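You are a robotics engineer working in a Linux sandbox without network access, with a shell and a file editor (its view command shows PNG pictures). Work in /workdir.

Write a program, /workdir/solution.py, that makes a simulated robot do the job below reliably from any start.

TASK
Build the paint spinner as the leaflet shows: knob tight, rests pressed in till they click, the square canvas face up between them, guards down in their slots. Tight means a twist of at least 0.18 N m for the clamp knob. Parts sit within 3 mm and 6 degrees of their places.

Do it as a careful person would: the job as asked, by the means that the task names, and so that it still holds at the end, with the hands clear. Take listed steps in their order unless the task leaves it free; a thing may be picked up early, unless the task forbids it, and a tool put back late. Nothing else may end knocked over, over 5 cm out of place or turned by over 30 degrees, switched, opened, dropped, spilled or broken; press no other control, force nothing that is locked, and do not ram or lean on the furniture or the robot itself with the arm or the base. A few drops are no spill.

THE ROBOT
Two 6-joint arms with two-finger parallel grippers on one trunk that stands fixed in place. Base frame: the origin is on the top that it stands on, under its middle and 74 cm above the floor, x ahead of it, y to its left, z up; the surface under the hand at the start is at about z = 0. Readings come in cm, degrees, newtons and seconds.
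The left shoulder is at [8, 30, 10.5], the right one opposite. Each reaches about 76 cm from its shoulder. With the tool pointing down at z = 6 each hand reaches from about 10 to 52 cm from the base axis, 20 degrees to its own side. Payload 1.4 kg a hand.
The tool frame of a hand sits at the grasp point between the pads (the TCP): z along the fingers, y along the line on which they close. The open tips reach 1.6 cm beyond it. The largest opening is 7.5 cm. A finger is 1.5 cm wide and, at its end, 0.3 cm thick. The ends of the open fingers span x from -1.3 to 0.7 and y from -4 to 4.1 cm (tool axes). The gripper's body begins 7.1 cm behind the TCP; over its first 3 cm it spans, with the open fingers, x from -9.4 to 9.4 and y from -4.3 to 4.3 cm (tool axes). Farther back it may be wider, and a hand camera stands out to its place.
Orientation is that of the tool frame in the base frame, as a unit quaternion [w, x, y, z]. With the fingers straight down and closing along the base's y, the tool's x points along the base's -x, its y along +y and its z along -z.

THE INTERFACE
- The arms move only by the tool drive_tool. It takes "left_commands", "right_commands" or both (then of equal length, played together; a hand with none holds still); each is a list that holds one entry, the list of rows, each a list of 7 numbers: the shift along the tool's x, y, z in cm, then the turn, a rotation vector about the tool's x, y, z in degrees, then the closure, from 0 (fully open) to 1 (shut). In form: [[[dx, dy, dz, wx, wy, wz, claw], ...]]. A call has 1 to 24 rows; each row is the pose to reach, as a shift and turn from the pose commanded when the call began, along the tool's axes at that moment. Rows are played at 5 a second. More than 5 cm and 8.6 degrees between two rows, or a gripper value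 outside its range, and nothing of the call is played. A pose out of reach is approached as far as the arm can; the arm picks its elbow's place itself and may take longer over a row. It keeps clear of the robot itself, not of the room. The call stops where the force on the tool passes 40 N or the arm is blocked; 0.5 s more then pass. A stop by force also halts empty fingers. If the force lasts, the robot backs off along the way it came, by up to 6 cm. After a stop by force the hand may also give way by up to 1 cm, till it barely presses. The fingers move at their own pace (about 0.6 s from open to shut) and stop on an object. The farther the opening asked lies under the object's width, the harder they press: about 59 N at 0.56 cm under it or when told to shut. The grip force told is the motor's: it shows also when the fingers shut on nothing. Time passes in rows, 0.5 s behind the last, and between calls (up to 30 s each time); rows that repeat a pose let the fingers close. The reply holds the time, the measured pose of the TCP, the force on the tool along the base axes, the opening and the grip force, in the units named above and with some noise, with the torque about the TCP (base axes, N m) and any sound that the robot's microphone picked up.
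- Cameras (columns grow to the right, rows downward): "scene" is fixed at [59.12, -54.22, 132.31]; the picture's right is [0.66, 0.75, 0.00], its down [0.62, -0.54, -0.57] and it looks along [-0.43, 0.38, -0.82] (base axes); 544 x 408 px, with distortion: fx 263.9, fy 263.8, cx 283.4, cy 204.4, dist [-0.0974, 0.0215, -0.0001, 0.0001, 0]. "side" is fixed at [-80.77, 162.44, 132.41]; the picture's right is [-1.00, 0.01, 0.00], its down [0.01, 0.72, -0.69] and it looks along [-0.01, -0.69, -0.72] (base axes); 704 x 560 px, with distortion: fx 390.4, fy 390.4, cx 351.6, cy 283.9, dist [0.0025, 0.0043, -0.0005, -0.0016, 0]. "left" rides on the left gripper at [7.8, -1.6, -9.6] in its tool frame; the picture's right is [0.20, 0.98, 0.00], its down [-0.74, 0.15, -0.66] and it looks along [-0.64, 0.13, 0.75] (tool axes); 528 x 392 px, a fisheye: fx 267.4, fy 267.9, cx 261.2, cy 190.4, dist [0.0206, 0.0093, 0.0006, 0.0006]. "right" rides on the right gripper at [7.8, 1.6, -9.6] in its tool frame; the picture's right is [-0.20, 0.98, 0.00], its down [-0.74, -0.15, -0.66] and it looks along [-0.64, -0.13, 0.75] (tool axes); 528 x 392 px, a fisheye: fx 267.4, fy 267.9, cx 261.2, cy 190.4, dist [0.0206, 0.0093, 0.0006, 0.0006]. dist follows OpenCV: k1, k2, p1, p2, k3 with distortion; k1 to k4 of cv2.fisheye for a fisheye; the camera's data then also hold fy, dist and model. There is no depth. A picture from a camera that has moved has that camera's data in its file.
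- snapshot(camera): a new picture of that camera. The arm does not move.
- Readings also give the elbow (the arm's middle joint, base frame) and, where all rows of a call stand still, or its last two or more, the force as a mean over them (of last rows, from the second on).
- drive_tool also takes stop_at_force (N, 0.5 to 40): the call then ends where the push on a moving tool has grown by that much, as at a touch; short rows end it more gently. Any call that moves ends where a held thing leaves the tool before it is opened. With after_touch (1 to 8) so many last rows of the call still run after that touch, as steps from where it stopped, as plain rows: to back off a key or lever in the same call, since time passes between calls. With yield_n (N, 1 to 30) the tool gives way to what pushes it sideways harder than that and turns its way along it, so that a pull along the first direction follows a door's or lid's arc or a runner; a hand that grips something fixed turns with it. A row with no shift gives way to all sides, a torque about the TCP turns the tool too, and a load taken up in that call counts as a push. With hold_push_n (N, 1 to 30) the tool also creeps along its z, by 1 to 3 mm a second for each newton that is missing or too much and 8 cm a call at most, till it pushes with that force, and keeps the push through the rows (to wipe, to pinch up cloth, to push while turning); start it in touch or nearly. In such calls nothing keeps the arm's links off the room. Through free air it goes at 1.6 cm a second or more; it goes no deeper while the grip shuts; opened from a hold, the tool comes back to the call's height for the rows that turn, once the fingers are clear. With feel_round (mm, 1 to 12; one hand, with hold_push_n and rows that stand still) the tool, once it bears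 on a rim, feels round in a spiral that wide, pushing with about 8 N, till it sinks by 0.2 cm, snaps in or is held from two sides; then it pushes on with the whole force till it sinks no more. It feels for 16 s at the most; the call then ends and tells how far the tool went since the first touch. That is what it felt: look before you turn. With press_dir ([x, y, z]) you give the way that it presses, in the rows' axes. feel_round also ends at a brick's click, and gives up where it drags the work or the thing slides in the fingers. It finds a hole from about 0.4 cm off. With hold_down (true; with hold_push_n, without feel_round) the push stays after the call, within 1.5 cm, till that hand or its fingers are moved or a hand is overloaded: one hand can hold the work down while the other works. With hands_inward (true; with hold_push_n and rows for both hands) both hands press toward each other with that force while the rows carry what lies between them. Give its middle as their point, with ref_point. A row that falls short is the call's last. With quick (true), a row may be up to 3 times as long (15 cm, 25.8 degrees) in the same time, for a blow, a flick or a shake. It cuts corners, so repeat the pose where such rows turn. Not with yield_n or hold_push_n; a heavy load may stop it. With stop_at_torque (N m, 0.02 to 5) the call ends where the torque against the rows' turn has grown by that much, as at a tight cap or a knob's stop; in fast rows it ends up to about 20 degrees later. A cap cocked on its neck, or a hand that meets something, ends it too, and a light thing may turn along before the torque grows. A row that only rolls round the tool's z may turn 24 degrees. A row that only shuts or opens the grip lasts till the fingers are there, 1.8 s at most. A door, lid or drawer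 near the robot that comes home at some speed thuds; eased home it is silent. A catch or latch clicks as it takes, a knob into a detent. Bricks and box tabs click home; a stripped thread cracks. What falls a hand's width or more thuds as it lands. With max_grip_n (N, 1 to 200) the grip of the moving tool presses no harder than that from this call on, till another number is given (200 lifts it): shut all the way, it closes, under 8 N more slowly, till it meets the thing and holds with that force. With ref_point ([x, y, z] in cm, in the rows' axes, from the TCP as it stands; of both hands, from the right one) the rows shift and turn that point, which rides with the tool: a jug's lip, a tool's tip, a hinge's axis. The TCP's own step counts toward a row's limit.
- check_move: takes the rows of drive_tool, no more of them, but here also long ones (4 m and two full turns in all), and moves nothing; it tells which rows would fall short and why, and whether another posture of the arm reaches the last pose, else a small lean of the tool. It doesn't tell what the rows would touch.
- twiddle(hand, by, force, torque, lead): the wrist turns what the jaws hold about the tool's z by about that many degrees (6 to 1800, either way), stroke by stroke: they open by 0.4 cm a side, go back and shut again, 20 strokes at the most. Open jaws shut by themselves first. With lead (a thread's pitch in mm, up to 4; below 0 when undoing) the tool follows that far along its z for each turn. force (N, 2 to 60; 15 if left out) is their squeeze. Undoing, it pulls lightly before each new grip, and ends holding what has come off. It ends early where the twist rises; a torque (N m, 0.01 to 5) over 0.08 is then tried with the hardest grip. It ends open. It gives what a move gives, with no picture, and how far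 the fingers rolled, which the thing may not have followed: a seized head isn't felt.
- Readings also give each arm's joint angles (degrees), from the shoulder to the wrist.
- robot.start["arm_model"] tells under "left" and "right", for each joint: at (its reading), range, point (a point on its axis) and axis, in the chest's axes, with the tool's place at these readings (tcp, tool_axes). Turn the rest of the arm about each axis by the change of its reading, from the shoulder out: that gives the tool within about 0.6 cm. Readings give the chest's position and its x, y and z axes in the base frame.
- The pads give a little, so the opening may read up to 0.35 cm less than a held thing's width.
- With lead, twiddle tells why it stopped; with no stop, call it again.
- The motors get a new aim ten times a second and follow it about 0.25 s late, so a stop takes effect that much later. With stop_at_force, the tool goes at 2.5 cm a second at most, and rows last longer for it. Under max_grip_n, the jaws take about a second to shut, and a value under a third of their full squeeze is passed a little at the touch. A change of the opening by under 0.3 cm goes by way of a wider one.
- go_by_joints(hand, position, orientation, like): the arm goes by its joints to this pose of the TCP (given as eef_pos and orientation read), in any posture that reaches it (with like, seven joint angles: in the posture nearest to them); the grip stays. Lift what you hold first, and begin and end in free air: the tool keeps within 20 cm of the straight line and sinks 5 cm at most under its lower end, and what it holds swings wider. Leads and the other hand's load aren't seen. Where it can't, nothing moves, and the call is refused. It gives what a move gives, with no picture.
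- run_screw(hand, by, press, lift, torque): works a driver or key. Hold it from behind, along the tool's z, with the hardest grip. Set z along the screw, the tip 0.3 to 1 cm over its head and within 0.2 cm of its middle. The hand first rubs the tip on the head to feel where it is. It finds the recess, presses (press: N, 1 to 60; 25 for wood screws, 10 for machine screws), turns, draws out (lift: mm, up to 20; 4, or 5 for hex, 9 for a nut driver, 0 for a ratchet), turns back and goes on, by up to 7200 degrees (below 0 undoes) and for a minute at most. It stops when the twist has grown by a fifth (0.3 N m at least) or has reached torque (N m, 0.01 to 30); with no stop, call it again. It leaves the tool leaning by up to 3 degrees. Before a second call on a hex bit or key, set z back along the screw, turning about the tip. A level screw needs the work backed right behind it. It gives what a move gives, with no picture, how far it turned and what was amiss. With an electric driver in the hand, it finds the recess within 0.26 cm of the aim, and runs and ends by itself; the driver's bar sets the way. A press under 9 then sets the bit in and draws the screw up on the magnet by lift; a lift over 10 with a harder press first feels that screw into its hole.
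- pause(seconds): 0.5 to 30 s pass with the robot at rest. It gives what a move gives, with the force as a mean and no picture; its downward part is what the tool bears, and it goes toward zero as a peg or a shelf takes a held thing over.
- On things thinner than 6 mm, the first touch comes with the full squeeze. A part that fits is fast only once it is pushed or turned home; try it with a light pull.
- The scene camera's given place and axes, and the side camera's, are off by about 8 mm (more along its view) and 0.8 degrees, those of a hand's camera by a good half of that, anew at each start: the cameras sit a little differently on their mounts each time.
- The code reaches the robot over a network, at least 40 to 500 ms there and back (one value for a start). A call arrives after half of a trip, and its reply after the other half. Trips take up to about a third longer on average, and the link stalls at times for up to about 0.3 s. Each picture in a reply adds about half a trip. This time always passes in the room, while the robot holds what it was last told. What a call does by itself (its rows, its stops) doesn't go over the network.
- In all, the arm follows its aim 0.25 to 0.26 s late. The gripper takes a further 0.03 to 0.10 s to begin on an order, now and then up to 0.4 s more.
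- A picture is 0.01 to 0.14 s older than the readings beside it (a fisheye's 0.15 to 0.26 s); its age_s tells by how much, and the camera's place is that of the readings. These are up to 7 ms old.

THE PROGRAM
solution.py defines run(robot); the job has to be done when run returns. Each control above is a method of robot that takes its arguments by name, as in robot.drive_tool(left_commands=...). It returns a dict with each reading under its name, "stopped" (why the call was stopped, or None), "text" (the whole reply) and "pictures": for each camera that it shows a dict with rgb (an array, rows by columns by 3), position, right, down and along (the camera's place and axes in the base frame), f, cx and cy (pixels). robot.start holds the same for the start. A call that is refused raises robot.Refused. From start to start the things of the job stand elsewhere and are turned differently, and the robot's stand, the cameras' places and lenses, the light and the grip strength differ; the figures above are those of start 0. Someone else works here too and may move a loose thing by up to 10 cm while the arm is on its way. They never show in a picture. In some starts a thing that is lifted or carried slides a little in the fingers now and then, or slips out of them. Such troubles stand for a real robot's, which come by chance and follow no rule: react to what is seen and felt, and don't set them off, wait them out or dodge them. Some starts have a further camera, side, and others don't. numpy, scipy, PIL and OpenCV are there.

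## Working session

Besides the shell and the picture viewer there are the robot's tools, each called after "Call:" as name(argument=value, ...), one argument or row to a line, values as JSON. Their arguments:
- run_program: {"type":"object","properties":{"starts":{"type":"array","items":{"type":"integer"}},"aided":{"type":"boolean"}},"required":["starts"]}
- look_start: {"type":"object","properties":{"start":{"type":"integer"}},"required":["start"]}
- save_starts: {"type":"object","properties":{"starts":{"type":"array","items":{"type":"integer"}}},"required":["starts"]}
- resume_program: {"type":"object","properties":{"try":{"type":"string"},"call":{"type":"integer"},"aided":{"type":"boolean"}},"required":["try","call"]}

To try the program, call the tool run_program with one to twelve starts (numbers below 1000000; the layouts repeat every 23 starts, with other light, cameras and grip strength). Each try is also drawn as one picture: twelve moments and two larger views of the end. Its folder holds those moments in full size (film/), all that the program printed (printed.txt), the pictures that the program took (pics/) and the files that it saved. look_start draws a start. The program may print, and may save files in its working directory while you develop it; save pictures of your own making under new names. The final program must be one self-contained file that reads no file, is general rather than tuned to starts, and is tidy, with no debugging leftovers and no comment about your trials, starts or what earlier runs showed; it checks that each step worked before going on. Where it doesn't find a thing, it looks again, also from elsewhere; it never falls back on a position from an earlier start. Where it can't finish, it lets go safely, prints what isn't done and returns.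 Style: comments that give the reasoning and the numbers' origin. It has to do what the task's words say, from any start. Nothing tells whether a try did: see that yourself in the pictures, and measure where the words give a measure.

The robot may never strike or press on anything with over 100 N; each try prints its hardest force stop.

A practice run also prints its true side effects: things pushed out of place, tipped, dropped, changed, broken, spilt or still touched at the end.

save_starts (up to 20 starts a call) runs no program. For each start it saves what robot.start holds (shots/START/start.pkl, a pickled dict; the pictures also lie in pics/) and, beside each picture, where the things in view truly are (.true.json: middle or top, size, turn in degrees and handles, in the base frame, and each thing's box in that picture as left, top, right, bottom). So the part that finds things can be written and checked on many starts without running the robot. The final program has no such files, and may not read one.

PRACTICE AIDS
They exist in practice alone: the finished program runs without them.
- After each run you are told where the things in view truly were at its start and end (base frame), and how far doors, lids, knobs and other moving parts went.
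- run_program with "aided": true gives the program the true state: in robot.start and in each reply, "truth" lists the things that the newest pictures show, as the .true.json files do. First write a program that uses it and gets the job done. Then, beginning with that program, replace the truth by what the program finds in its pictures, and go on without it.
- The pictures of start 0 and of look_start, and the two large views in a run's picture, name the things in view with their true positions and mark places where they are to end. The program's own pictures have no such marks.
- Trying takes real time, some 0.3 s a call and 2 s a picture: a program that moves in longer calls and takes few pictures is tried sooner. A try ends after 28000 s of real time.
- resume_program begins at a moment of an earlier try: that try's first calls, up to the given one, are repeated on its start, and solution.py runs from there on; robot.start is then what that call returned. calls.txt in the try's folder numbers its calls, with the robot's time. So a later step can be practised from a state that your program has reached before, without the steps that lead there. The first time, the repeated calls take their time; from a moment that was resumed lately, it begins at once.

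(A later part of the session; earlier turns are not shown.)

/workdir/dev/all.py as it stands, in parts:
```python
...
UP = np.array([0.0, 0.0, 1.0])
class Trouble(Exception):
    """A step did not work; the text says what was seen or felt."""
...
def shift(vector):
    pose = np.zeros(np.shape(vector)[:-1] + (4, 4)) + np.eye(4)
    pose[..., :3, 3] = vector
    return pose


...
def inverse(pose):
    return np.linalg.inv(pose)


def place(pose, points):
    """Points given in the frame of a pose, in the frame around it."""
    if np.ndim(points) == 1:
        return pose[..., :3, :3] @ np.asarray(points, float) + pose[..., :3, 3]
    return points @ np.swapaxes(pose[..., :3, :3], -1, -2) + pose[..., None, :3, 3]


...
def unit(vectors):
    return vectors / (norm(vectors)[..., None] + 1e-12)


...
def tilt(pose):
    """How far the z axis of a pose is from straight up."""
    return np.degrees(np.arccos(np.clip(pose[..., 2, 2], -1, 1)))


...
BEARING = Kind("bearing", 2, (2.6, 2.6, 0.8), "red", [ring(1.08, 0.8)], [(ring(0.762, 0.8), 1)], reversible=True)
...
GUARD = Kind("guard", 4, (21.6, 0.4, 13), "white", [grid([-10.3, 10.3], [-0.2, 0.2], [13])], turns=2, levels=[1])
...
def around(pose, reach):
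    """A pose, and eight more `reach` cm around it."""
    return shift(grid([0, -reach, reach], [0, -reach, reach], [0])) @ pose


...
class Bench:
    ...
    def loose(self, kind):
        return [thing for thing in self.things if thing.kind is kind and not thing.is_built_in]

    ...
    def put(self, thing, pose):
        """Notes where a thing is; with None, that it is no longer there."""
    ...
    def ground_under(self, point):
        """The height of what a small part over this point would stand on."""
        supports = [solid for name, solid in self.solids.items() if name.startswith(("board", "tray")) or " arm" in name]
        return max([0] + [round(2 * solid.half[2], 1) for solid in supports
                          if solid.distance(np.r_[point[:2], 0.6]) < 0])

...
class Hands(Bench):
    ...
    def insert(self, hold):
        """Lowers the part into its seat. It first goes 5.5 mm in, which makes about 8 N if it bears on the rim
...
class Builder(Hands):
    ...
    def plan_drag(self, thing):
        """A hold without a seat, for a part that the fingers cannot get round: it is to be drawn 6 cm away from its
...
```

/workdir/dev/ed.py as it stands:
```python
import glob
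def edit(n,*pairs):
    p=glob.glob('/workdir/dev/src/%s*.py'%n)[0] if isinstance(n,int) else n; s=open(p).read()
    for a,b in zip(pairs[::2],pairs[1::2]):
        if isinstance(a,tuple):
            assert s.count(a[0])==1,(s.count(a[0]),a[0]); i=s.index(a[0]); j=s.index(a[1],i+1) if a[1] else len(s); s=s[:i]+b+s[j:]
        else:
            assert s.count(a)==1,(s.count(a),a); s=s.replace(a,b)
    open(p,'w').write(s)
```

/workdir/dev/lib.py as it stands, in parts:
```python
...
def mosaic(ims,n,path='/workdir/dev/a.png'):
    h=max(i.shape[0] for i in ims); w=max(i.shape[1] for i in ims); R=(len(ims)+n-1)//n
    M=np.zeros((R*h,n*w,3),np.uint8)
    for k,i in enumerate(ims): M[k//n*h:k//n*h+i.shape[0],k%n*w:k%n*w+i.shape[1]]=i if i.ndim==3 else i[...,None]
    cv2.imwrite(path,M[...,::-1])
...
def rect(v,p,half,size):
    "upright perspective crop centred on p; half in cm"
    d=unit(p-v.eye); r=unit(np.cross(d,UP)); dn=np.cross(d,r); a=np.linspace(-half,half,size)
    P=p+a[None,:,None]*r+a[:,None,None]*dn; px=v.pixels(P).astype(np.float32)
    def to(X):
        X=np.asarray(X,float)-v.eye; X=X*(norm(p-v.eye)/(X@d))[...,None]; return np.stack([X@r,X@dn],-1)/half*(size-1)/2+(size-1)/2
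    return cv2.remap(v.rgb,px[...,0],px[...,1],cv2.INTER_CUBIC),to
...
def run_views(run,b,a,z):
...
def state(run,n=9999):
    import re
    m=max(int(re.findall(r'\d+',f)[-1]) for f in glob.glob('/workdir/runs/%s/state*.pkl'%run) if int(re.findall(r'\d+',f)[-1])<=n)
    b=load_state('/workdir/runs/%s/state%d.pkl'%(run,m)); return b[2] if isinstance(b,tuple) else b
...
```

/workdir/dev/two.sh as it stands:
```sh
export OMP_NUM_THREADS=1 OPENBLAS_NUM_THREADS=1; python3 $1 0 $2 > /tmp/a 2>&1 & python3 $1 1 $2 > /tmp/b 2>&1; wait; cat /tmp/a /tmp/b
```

View /workdir/dev/a.png

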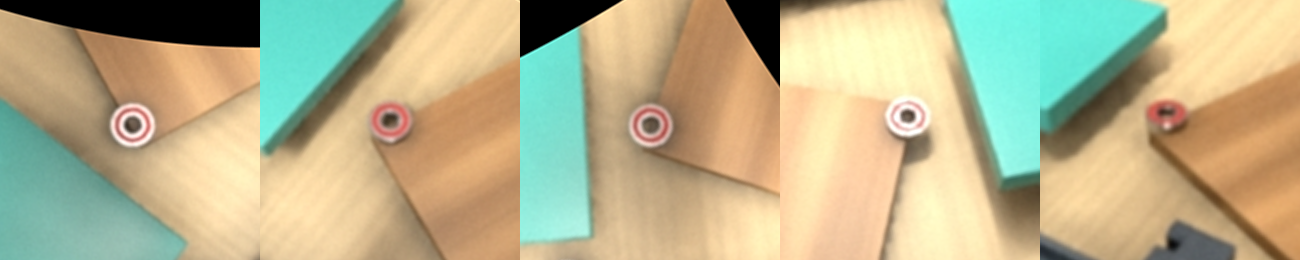

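```bash
cd /workdir && cat dev/src/40_*.py
```

```text
# --------------------------------------------------------------- the parts

def ramp(value, low, high):
    return np.clip((value - low) / (high - low), 0, 1)


# How much a colour is like a part's, from r = ln(red / green), b = ln(blue / green) and the
# brightness. The limits lie between the part under glare and the wood of bench and board.
WOOD = np.array([0.14, -0.25])
TINTS = {
    "wood": lambda r, b, light: ramp(np.hypot(r - WOOD[0], 0.8 * (b - WOOD[1] + 0.03)), 0.14, 0.09),
    "red": lambda r, b, light: ramp(np.minimum(r + 2 * b, r - 2.5 * b), 0.02, 0.18),
    "orange": lambda r, b, light: ramp(np.minimum(r + 0.5 * b - 0.15, -b - 0.12), 0, 0.12),
    "yellow": lambda r, b, light: ramp(np.minimum(-b - r - 0.22, 4 * r), 0, 0.22),
    "blue": lambda r, b, light: ramp(np.minimum(b, 0.25 - r), 0.15, 0.28),
    "teal": lambda r, b, light: ramp(-r - 2 * np.abs(b + 0.05), 0.08, 0.25),
    "pale": lambda r, b, light: ramp(np.abs(b - r + 0.04), 0.22, 0.1) * ramp(light, 50, 90),
    "brown": lambda r, b, light: ramp(r, 0.19, 0.27) * ramp(np.abs(r + b + 0.1), 0.35, 0.25),
    "white": lambda r, b, light: ramp(b - r, -0.22, -0.08) * ramp(light, 110, 170),
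    "black": lambda r, b, light: ramp(b - r, -0.28, -0.14) * ramp(b - r, 0.2, 0.08) * ramp(light, 160, 120),
    "dark": lambda r, b, light: ramp(light + 150 * (r - b).clip(0), 200, 80),
    "any": lambda r, b, light: np.ones_like(light)}


def ring(radius, z, x=0.0):
    angles = np.linspace(0, 2 * np.pi, 28, endpoint=False)
    return np.c_[np.cos(angles), np.sin(angles), 0 * angles] * radius / np.cos(np.pi / 28) + [x, 0, z]


def lathe(*profile):
    return np.vstack([ring(radius, z) for radius, z in profile])


class Kind:
    """A kind of part. Its origin is the middle of its body's underside; `size` is that body's and
    `pins` are (radius, from, to) of what stands out along z. It is recognised by the outline of
    convex `pieces` of one tint, with `holes` as (rim, the way that it faces in z). It stands at
    one of the `levels`: mostly on the bench, or 1.2 cm higher on the board or on one of the arms."""

    def __init__(self, name, count, size, tint, pieces, holes=(), pins=(), turns=None, reversible=False,
                 levels=(0, 1.2)):
        self.name, self.count, self.size, self.tint = name, count, np.array(size), tint
        self.pieces, self.holes, self.pins = pieces, holes, pins
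        self.turns, self.reversible, self.levels = turns, reversible, levels
        self.is_round = turns is None
        self.middle = self.size[2] / 2 * UP

    def outline(self, eye):
        """Points along the outline as seen from `eye` (all in the part's frame), the outline's
        direction there, with the part on its right, and whether it is that of a hole."""
        along = unit(self.middle - eye)
        right = unit(np.cross(along, [0.01, 0.02, 1]))
        axes = np.array([right, np.cross(along, right), along])

        def flat(points):
            p = (points - eye) @ axes.T
            return (p[:, :2] / np.maximum(p[:, 2:], 0.5)).astype(np.float32)

        shapes = self.pieces + [rim for rim, way in self.holes if way * unit(eye - rim[0])[2] > 0.3]
        hulls = [shape[cv2.convexHull(flat(shape), returnPoints=False)[:, 0]] for shape in shapes]
        found = []
        for number, hull in enumerate(hulls):
            is_hole = number >= len(self.pieces)
            sides = np.roll(hull, -1, 0) - hull
            counts = np.maximum(np.ceil(norm(sides) / 0.5), 3 if len(hull) < 9 else 1).astype(int)
            side = np.repeat(np.arange(len(hull)), counts)
            share = (np.arange(len(side)) - (np.cumsum(counts) - counts)[side] + 0.5) / counts[side]
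            points = hull[side] + share[:, None] * sides[side]
            keep = np.ones(len(points), bool)
            for other in [] if is_hole else hulls[:number] + hulls[number + 1:len(self.pieces)]:
                corners = flat(other)
                edges, offsets = unit(np.roll(corners, -1, 0) - corners), flat(points)[:, None] - corners
                keep &= (edges[:, 0] * offsets[..., 1] - edges[:, 1] * offsets[..., 0]).min(1) < -0.002
            found.append(np.c_[points, unit(sides[side]) * (-1 if is_hole else 1), np.full(len(side), is_hole)][keep])
        found = np.vstack(found)
        return found[:, :3], found[:, 3:6], found[:, 6] > 0

    def balls(self):
        """The part as balls (x, y, z, radius), for keeping it clear while it is carried."""
        radius = np.clip(self.size.min() / 2, 0.2, 0.8)
        reach = self.size / 2 - radius
        centres = grid(*[np.linspace(-r, r, int(np.ceil(r / 1.3)) + 1) for r in reach])
        if self.is_round:
            centres[:, :2] = unit(centres[:, :2]) * reach[0]
        pins = [(0, 0, z, r) for r, low, high in self.pins for z in (low + r, high - r)]
        return np.array([(*(centre + self.middle), radius) for centre in centres] + pins)

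    def resting(self, points, yaws, slants):
        """Poses of a round part that has its middle over points of the ground and its axis slanted toward the yaws."""
        hull = lathe(*[(radius, z) for radius, *ends in [(self.size[0] / 2, 0, self.size[2]), *self.pins] for z in ends])
        poses = turn(2, yaws) @ turn(1, slants) @ shift(-self.middle)
        return shift(points - place(poses, hull)[..., 2:].min(-2) * UP) @ poses

    def turned_over(self, pose):
        return pose @ shift(2 * self.middle) @ turn(0, 180)


class Sheet(Kind):
    """A thin plate: besides its outline, both borders of each narrow face that looks at the camera count."""

    def outline(self, eye):
        half, found = self.size / 2, []
        for axis, way, side in itertools.product((0, 2), (-1, 1), (-1, 1)):
            if way * (eye - self.middle)[axis] > half[axis] + 1 or side * eye[1] > 0:
                # The corners are rounded, so the last 1.2 cm of each edge are left out.
                along = np.eye(3)[2 - axis]
                steps = np.arange(1.2 - half @ along, half @ along - 1.2, 0.4)
                points = self.middle + half * (way * np.eye(3)[axis] + [0, side, 0]) + np.outer(steps, along)
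                found.append(np.c_[points, np.outer(np.sign(np.cross(along, points - eye) @ [0, side, 0]), along)])
        # Right before the camera, an edge may lie too many pixels off to be found.
        found = np.vstack(found)
        found = found[norm(found[:, :3] - eye) > 5]
        return found[:, :3], found[:, 3:], np.zeros(len(found), bool)


# Heights of the parts' undersides in the finished spinner, the stud's top and pitch, and the parts'
# sizes, all as measured in close pictures from the hands.
HUB_Z, ARM_Z, KNOB_Z, CANVAS_Z = 2.85, 6.45, 7.65, 9.25
STUD_TOP, PITCH = 9.05, 0.125
HOLE_AT = 6.96
END_HOLES = [(ring(0.32, 1.2, x), 1) for x in (-HOLE_AT, HOLE_AT)]
ARM_ENDS = [grid([1.35 * s, 8.4 * s], [-1.3, 1.3], [0, 1.2]) for s in (-1, 1)]
BEARING = Kind("bearing", 2, (2.6, 2.6, 0.8), "red", [ring(1.08, 0.8)], [(ring(0.762, 0.8), 1)], reversible=True)
SPACER = Kind("spacer", 1, (1.75, 1.75, 1.4), "yellow", [lathe((0.87, 0), (0.87, 1.4))],
              [(ring(0.545, 1.4), 1)], reversible=True)
HUB = Kind("hub", 1, (4, 4, 3.6), "pale", [ring(2, 3.6), lathe((0.4, 3.6), (0.4, 6.1))], pins=[(0.4, 3.6, 6.2)])
# Its sides mirror the bench, so it is told by its top. From close by, its whole outline counts.
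HUB_BODY = Kind("hub", 1, HUB.size, "any", [lathe((2, 0), (2, 3.6)), HUB.pieces[1]])
BLACK_ARM = Kind("black arm", 1, (16.8, 2.6, 1.2), "black", ARM_ENDS + [grid([-1.35, 1.35], [-1.3, 1.3], [0, 0.6])],
                 END_HOLES + [(ring(0.44, 0.6), 1)], turns=2)
ORANGE_ARM = Kind("orange arm", 1, (16.8, 2.6, 1.2), "orange",
                  ARM_ENDS + [grid([-1.35, 1.35], [-1.3, 1.3], [0.6, 1.2])], END_HOLES + [(ring(0.44, 1.2), 1)], turns=2)
KNOB = Kind("knob", 1, (3.15, 3.15, 1.9), "blue", [lathe((1.57, 0), (1.57, 1.68), (1.33, 1.9))], [(ring(0.45, 0), -1)])
REST = Kind("rest", 4, (2.8, 2.8, 1.6), "yellow", [lathe((1.4, 0), (1.4, 1.6)), lathe((0.5, 1.6), (0.5, 2.1), (0.27, 2.8))],
            pins=[(0.3, -0.9, 0), (0.5, 1.6, 2.8)])
CANVAS = Kind("canvas", 1, (12.7, 12.7, 1.8), "teal", [grid([-6.35, 6.35], [-6.35, 6.35], [0, 1.8])], turns=4,
              levels=[3.3])
GUARD = Kind("guard", 4, (21.6, 0.4, 13), "white", [grid([-10.3, 10.3], [-0.2, 0.2], [13])], turns=2, levels=[1])
# In the stand a guard is told by its bright top edge. Once it is free, its whole outline counts.
GUARD_FACE = Sheet("guard", 4, GUARD.size, "any", [grid([-10.8, 10.8], [-0.2, 0.2], [0, 13])], turns=2)
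GUARD_CORNERS = grid([-10.8, 10.8], [0], [0])
BOARD = Kind("board", 1, (17.5, 17.5, 1.2), "brown", [grid([-8.73, 8.73], [-8.73, 8.73], [0, 1.2])], turns=4, levels=[0])
POSTS = Kind("posts", 1, (2 * BASE_HALF, 2 * BASE_HALF, 2 * POST_TOP), "dark",
             [grid(*[[POST_INNER, BASE_HALF]] * 2, [TRAY_Z, POST_TOP]) * [*corner, 1] for corner in grid([-1, 1], [-1, 1])], turns=4)
KINDS = [GUARD, CANVAS, BOARD, ORANGE_ARM, BLACK_ARM, HUB, REST, KNOB, BEARING, SPACER]


def close_up(kind):
    return {GUARD: GUARD_FACE, HUB: HUB_BODY}.get(kind, kind)


def trace(kind, pose, view, reach, screens=()):
    """Looks for the part's edges within `reach` pixels of where `pose` puts them. Returns the
    outline's points, their normals in the picture, how far out the edges lie, how well each one
    fits, and the share of the outline that shows."""
    eye = place(inverse(pose), view.eye)
    face = kind.turned_over(np.eye(4)) if kind.reversible and eye[2] < kind.middle[2] else np.eye(4)
    points, directions, is_hole = kind.outline(place(face, eye))
    points, directions = place(face, points), directions @ face[:3, :3].T
    keep = view.shows(place(pose, points))
    for solid in screens:
        keep &= ~solid.hides(view.eye, place(pose, points))
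    if keep.sum() < 8:
        return None
    points, directions, is_hole = points[keep], directions[keep], is_hole[keep, None]
    at = view.pixels(place(pose, points))
    tangents = unit(view.pixels(place(pose, points + 0.01 * directions)) - at)
    normals = np.c_[tangents[:, 1], -tangents[:, 0]]
    # Profiles across the outline in quarter pixels; a side's colour is taken 1.5 px off the edge.
    steps = np.arange(-int(4 * reach) - 6, int(4 * reach) + 7) / 4
    colours = sample(view.smooth, at[:, None] + steps[:, None] * normals[:, None]).astype(np.float32) / 64
    like, light = view.likeness(kind.tint, colours), colours.mean(2) + 20
    if kind is BEARING:
        # Its red seal lies between steel rings that may be dark or glaring, so only redness counts.
        colours = colours @ np.array([[1], [-1.7], [0.7]], np.float32) * 2
    slope = (4 * norm(ndimage.gaussian_filter1d(colours, 2.5, axis=1, order=1, mode="nearest"))
             / light.mean(1, keepdims=True))[:, 6:-6]
    drop = np.clip(like[:, :-12] - like[:, 12:], 0, 1)
    darker = ramp(light[:, :-12] / light[:, 12:], 1.03, 1.3)
    expected = np.maximum(drop, np.where(is_hole, darker * (kind is not BEARING), 0.4 * like[:, :-12]))
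    steps, rows = steps[6:-6], np.arange(len(points))
    best = (np.sqrt(slope) * (0.2 + expected) * (1 - 0.5 * (steps / reach) ** 2)).argmax(1)
    # The tint tells which edge it is, and the steepest slope nearby where exactly that lies.
    best = np.where(np.abs(steps - steps[best, None]) <= 1, slope, 0).argmax(1)
    merit = ramp(slope[rows, best], 0.01, 0.06) * (0.15 + 0.85 * ramp(expected[rows, best], 0, 0.6))
    return points, normals, steps[best], merit, keep.mean()


def fit_part(kind, pose, views, spread, reaches=(5, 3, 2), screens=()):
    """Moves a part's outline onto its edges in one or more pictures. `spread` says how far it may be
    from `pose`: cm along and degrees about its own axes. Returns the pose, and from 0 to 1 how well
    it fits. Of several cameras each may be off by its `doubt`, and blur may swell an outline."""
    start, slips = pose, np.zeros((len(views), 4))
    prior = np.r_[spread, np.ravel([[view.doubt if len(views) > 1 else 1e-3] * 3 + [0.3] for view in views])]
    about = shift(kind.middle)
    for reach in (*reaches, 0):
        moved = np.r_[untwist(inverse(start @ about) @ pose @ about), slips.ravel()]
        information, gradient = np.diag(prior ** -2), moved / prior ** 2
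        score, weight = 0.0, 1e-6
        for i, view in enumerate(views):
            seen = shift(slips[i, :3]) @ pose
            traced = trace(kind, seen, view, reach or 2.5, screens)
            if traced is None:
                continue
            points, normals, offsets, merit, shown = traced
            score += shown * np.mean(merit / (1 + (offsets / 1.2) ** 4))
            weight += shown
            moves = view.pixels(place(seen, points + 0.01 * np.eye(4, 3)[:, None]))
            pulls = ((moves[:3] - moves[3]) * normals).sum(2).T / 0.01
            jac = np.zeros((len(points), len(prior)))
            jac[:, :6] = np.c_[pulls, np.radians(np.cross(points - kind.middle, pulls))]
            jac[:, 6 + 4 * i:10 + 4 * i] = np.c_[pulls @ pose[:3, :3].T, np.ones(len(points))]
            misses, noise = offsets - slips[i, 3], 0.3 * max(reach, 1)
            trust = merit / (noise ** 2 + 0.36 * misses ** 2)
            information += jac.T @ (jac * trust[:, None])
            gradient -= jac.T @ (misses * trust)
        if reach:
            step = -np.linalg.solve(information, gradient)
            pose = pose @ about @ twist(step[:6]) @ inverse(about)
            slips += step[6:].reshape(-1, 4)
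    return pose, score / weight - 0.015 * np.sum((moved / prior)[6:] ** 2) / (4 * len(views) + 1)


def around(pose, reach):
    """A pose, and eight more `reach` cm around it."""
    return shift(grid([0, -reach, reach], [0, -reach, reach], [0])) @ pose


def along(pose, step, count):
    """A pose, and others that lie up to `count` steps along its x axis."""
    return pose @ shift(np.outer(sorted(range(-count, count + 1), key=abs), [step, 0, 0]))


def best_of(kind, starts, views, spread, screens, enough=1.0, reaches=(8, 5, 3, 2)):
    """The fit from the first of some poses or, unless that scores `enough`, a clearly better one from another."""
    fits = []
    for start in starts:
        fits.append(fit_part(kind, start, views, spread, reaches, screens))
        if fits[0][1] > enough:
            break
    return max(fits, key=lambda fit: fit[1] - 0.05 * min(norm((fit[0] - starts[0])[:3, 3]), 0.8))


def seek_guard(pose, view, screens):
    """Finds a guard that has slid by up to 5 cm or swung by up to 15 degrees in its own plane. With the picture laid
    out on that plane, it is a rectangle with sharp edges round it and none in it. Returns None if too few edges show."""
    frame, axis = pose @ shift(GUARD.middle) @ turn(0, 90), np.arange(-17, 17, 0.2)
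    points = grid(axis, axis, [0])
    colours, shown = view.plan(view.smooth, frame, 17, 5)
    shown &= ~np.any([screen.hides(view.eye, place(frame, points)) for screen in screens], 0).reshape(shown.shape)
    edges, swings, merits = [], np.arange(-15, 16, 1.5), []
    for way in np.eye(2, dtype=int):
        slope = norm(ndimage.gaussian_filter(np.log(colours / 64 + 20), [*(1.5 - 0.7 * way), 0], [*way, 0]))
        crests = ndimage.white_tophat(slope, 1 + 8 * way) * (slope > 0.6 * ndimage.maximum_filter(slope, 1 + 4 * way))
        edges.append(ramp(crests, 0.006, 0.025) * ndimage.binary_erosion(shown, iterations=2))
    for swing in swings:
        out = (np.abs(place(turn(2, -swing), points))[:, :2] - GUARD.size[::2] / 2).T.reshape(2, *shown.shape)
        stencils = [ramp(np.abs(a), 0.45, 0.1) * (b < -0.5) - 0.3 * (out.max(0) < -0.7) for a, b in (out, out[::-1])]
        merit = sum(cv2.filter2D(edge, -1, stencil, borderType=cv2.BORDER_CONSTANT) for edge, stencil in zip(edges, stencils))
        merits.append(np.where(norm(points) < 5, merit.ravel() - 10 * norm(points) - 2 * abs(swing), 0))
    i, j = np.unravel_index(np.argmax(merits), np.shape(merits))
    # A cm of clear edge counts about 10.
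    if merits[i][j] > 170:
        return frame @ shift(points[j]) @ turn(2, swings[i]) @ inverse(frame) @ pose


PLAN_SCALE = 3


def plan_of(views, tint, xs, ys, z, screens=()):
    """How much the ground at height z has a tint, as the mean of the pictures that show it."""
    points = grid(xs, ys, [z])
    total, weights = np.zeros(len(points)), np.full(len(points), 5.0)
    for view in views:
        near = np.flatnonzero(norm(points - view.eye) < min(60, 2.2 * (view.eye[2] - z)))
        near = near[view.shows(points[near])]
        for solid in screens:
            near = near[~solid.hides(view.eye, points[near])]
        columns, rows = np.round(view.pixels(points[near])).astype(int).T
        weight = np.minimum(view.focal[0] / norm(points[near] - view.eye), 12) ** 2
        total[near] += weight * view.likeness(tint, view.smooth[rows, columns] / np.float32(64))
        weights[near] += weight
    return (total / weights).reshape(len(xs), -1).astype(np.float32), weights.reshape(len(xs), -1) > 6


def likely_places(kind, views, low, high, count, screens=(), taken=()):
    """Upright poses outside the solids `taken` at which the pictures show a patch of the part's tint
    and size, best first."""
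    xs, ys = (np.arange(a, b, 1 / PLAN_SCALE) for a, b in zip(low, high))
    half = np.abs(kind.pieces[0][:, :2]).max(0)
    span = np.arange(-int((norm(half) + 1.3) * PLAN_SCALE), int((norm(half) + 1.3) * PLAN_SCALE) + 1) / PLAN_SCALE
    options, responses = [], []
    for level in kind.levels:
        plan = plan_of(views, kind.tint, xs, ys, level + kind.pieces[0][:, 2].mean(), screens)[0]
        for yaw in [0] if kind.is_round else np.arange(0, 360 / kind.turns, 2 if kind is GUARD else 4):
            body = Solid(turn(2, yaw), [*half, 9], kind.is_round)
            gap = body.distance(grid(span, span, [0])).reshape(len(span), -1)
            inside, around = gap < 0.05, (gap > 0.5) & (gap < 1.3)
            stencil = inside / inside.sum() - around / around.sum()
            responses.append(cv2.filter2D(plan, -1, stencil, borderType=cv2.BORDER_REPLICATE))
            options.append((level, yaw))
    best, which = np.max(responses, 0), np.argmax(responses, 0)
    for solid in taken:
        best[solid.distance(grid(xs, ys, [solid.pose[2, 3]])).reshape(best.shape) < 0.4] = 0
    poses = []
    while len(poses) < count and best.max() > 0.03:
        i, j = np.unravel_index(best.argmax(), best.shape)
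        level, yaw = options[which[i, j]]
        poses.append(upright([xs[i], ys[j], level], yaw))
        best[Solid(poses[-1], [*half, 9]).distance(grid(xs, ys, [0])).reshape(best.shape) < 1.2] = 0
    return poses
```

```bash
cd /workdir/dev && cat > /tmp/e.py <<'E'
from ed import edit
edit(50,'''    def best_fit(self, kind, pose, views, reaches):''','''    def grounds_near(self, pose):
        """The same for a place that is known to 7 mm: at an edge there are two answers."""
        return {self.ground_under(point) for point in around(pose, 0.7)[:, :3, 3]}

    def best_fit(self, kind, pose, views, reaches):''')
edit(50,'''hovers = kind.is_round and abs(level - self.ground_under(fitted[:3, 3])) > 0.5''','''hovers = kind.is_round and all(abs(level - ground) > 0.5 for ground in self.grounds_near(fitted))''')
edit(50,'''                thing.is_sure = thing.score > 0.78 and tilt(thing.pose) < 5 and kind is not GUARD
''','''                is_at_edge = kind.is_round and len(self.grounds_near(thing.pose)) > 1
                thing.is_sure = thing.score > 0.78 and tilt(thing.pose) < 5 and not is_at_edge and kind is not GUARD
''')
edit(70,'''                return hold
        raise Trouble(f"no hand can take the {thing.kind.name}")''','''                return hold
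        # It may lie otherwise than was thought, or another of its kind may lie better.
        thing.is_sure, thing.score = False, 0
        raise Trouble(f"no hand can take the {thing.kind.name}")''')
edit(70,'''for step in (0 * UP, way / 2, way, way + 3 * UP))], 1)''','''for step in (way / 4, way / 2, way, way + 3 * UP))], 1)''')
E
python3 - <<'E'
import sys; sys.path.insert(0,'.'); exec(open('/tmp/e.py').read())
E
grep -n "^20[0-9] \|^19[0-9] " ../runs/028_start128/notes.txt | cut -c1-200
cat > /tmp/t.py <<'E'
exec(open('lib.py').read())
b=state('028_start128',189); t=b.loose(BEARING)[0]; print(t.pose, t.is_sure)
V=run_views('028_start128',b,189,204)
for v in V.values(): print(v.n,v.eye,[ (u['centre'],u['tilt']) for u in (v.truth or []) if 'bearing' in u['name']])
mosaic([rect(v,t.middle,4,260)[0] for v in V.values()],5)
b.put(t,shift([17.76,-32.25,0]))
for c in (.3,-.2):
  for a in b.arms: a.caution=c
  h=b.plan_drag(t); print(h.cost,h.way_out)
E
python3 /tmp/t.py
```

```text
[[ -0.73   0.13  -0.68  16.75]
 [  0.    -0.98  -0.18 -32.26]
 [ -0.69  -0.13   0.71   0.48]
 [  0.     0.     0.     1.  ]] False
189 [43.84  6.09  9.13] [([39.5, -19.0, 2.9], 0), ([16.5, -32.5, 1.2], 44)]
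192 [ 27.6  -30.91  13.7 ] [([39.5, -19.0, 2.9], 0), ([16.5, -32.5, 1.2], 44)]
194 [ 16.99 -23.46  14.77] [([39.5, -19.0, 2.9], 0), ([16.5, -32.5, 1.2], 44)]
197 [ 14.54 -45.37  15.8 ] [([39.5, -19.0, 2.9], 0), ([16.5, -32.5, 1.2], 44)]
200 [ 21.08 -21.12  11.95] [([39.5, -19.0, 2.9], 0), ([16.5, -32.5, 1.2], 44)]
204 [ 20.6  -21.9    8.73] [([39.5, -19.0, 2.9], 0), ([16.5, -32.5, 1.2], 44)]
4.145539839643947 [-0. -6.  0.]
4.144305367825261 [-0. -6.  0.]
```

View /workdir/dev/a.png

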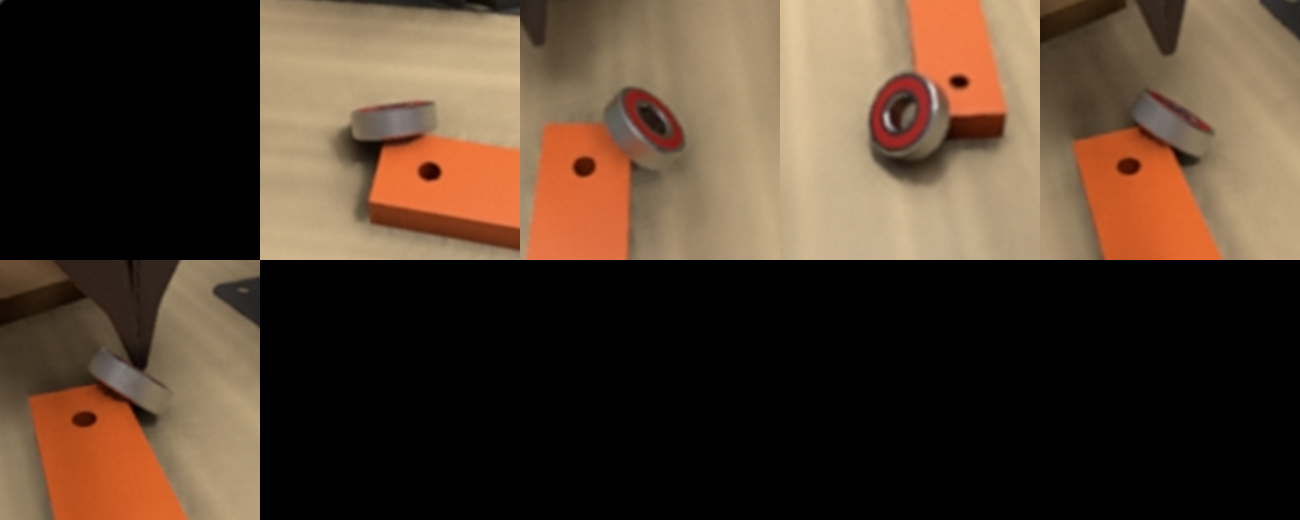

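```bash
cd /workdir/dev && python3 - <<'E'
from ed import edit
edit(60,'''        One that something hides is taken to lie where it was last seen."""''','''        One that is hidden, as a bearing's face is when seen edge on, is taken to lie where it was last seen."""''')
edit(60,'''        if traced is None or traced[-1] < 0.25 * kind.is_round:
            return
''','''        is_edge_on = kind is BEARING and abs(unit(place(inverse(hold.source), view.eye) - kind.middle)[2]) < 0.3
        if traced is None or traced[-1] < 0.25 * kind.is_round or is_edge_on:
            return
''')
E
cd /workdir; (time G=1 sh dev/two.sh dev/t11.py 'range(23)') 2>&1 | cut -c1-200 | tail -32
```

```text
0 GUA NLRF8 l1 GUA l2 GUA l3 GUA r0 l2 | cpu 26 sim 438
2 GUA LNFR10 r1 GUA l1 GUA l4 GUA r2 | cpu 28 sim 318
4 GUA NLFR4 l1 GUA l1 GUA r1 GUA l5 | cpu 27 sim 301
6 GUA LNFR4 l0 GUA l0 GUA r2 GUA l4 | cpu 28 sim 327
8 GUA NLFR4 l1 GUA l1 GUA r1 GUA l5 | cpu 27 sim 301
10 GUA NLRF4 l0 GUA l0 GUA l2 GUA l3 | cpu 23 sim 368
12 bearing {'name': 'ball bearing', 'centre': [14.0, 10.4, 1.2], 'size': [2.6, 2.6, 0.8], 'yaw': 26.0, 'tilt': 51, 'foot_top_z': [-0.2, 2.7]}
12 GUA LNRF4 l0 GUA l0 GUA l2 GUA l5 | cpu 29 sim 316
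14 GUA LFNR12 r0 GUA l2 GUA l6 GUA r1 | cpu 25 sim 319
16 GUA FLNR25 r0 GUA l2 GUA l8 GUA r0 | cpu 18 sim 365
18 GUA NFLR4 r1 GUA l1 GUA r1 GUA l4 | cpu 25 sim 449
20 GUA NLRF4 l0 GUA l1 GUA l3 GUA r4 | cpu 18 sim 315
22 GUA NFRL9 l0 GUA l1 GUA l3 GUA r0 l0 | cpu 34 sim 407
1 GUA NLFR4 l1 GUA l1 GUA r2 GUA l3 | cpu 24 sim 345
3 GUA RFLN4 l0 GUA l0 GUA l3 GUA l4 | cpu 28 sim 277
5 GUA NLRF4 l0 GUA l0 GUA l2 GUA l3 | cpu 23 sim 351
7 GUA NFLR6 r1 GUA l1 GUA l4 GUA r1 | cpu 25 sim 390
9 GUA FRNL4 l0 GUA l0 GUA l2 [59s] GUA l4 | cpu 86 sim 346
11 GUA N...35 r0 [16s] GUA l3 l3 l3 l3 l3 l3 l3 l3 l3 l3 FAILED Trouble('it does not stay in its place') | cpu 64 sim 853
13 GUA FNLR8 r1 GUA l1 GUA l5 GUA r1 | cpu 28 sim 302
15 GUA LNFR4 l0 GUA l1 GUA r5 GUA l4 | cpu 18 sim 290
17 GUA NLFR4 l0 GUA l1 GUA r1 GUA l4 | cpu 18 sim 293
19 GUA NLFR4 l1 GUA l1 GUA r1 GUA l3 | cpu 14 sim 360
21 GUA NLFR8 r0 GUA l1 GUA l5 GUA r1 | cpu 24 sim 299

real	5m52.531s
user	10m37.527s
sys	0m9.067s
```

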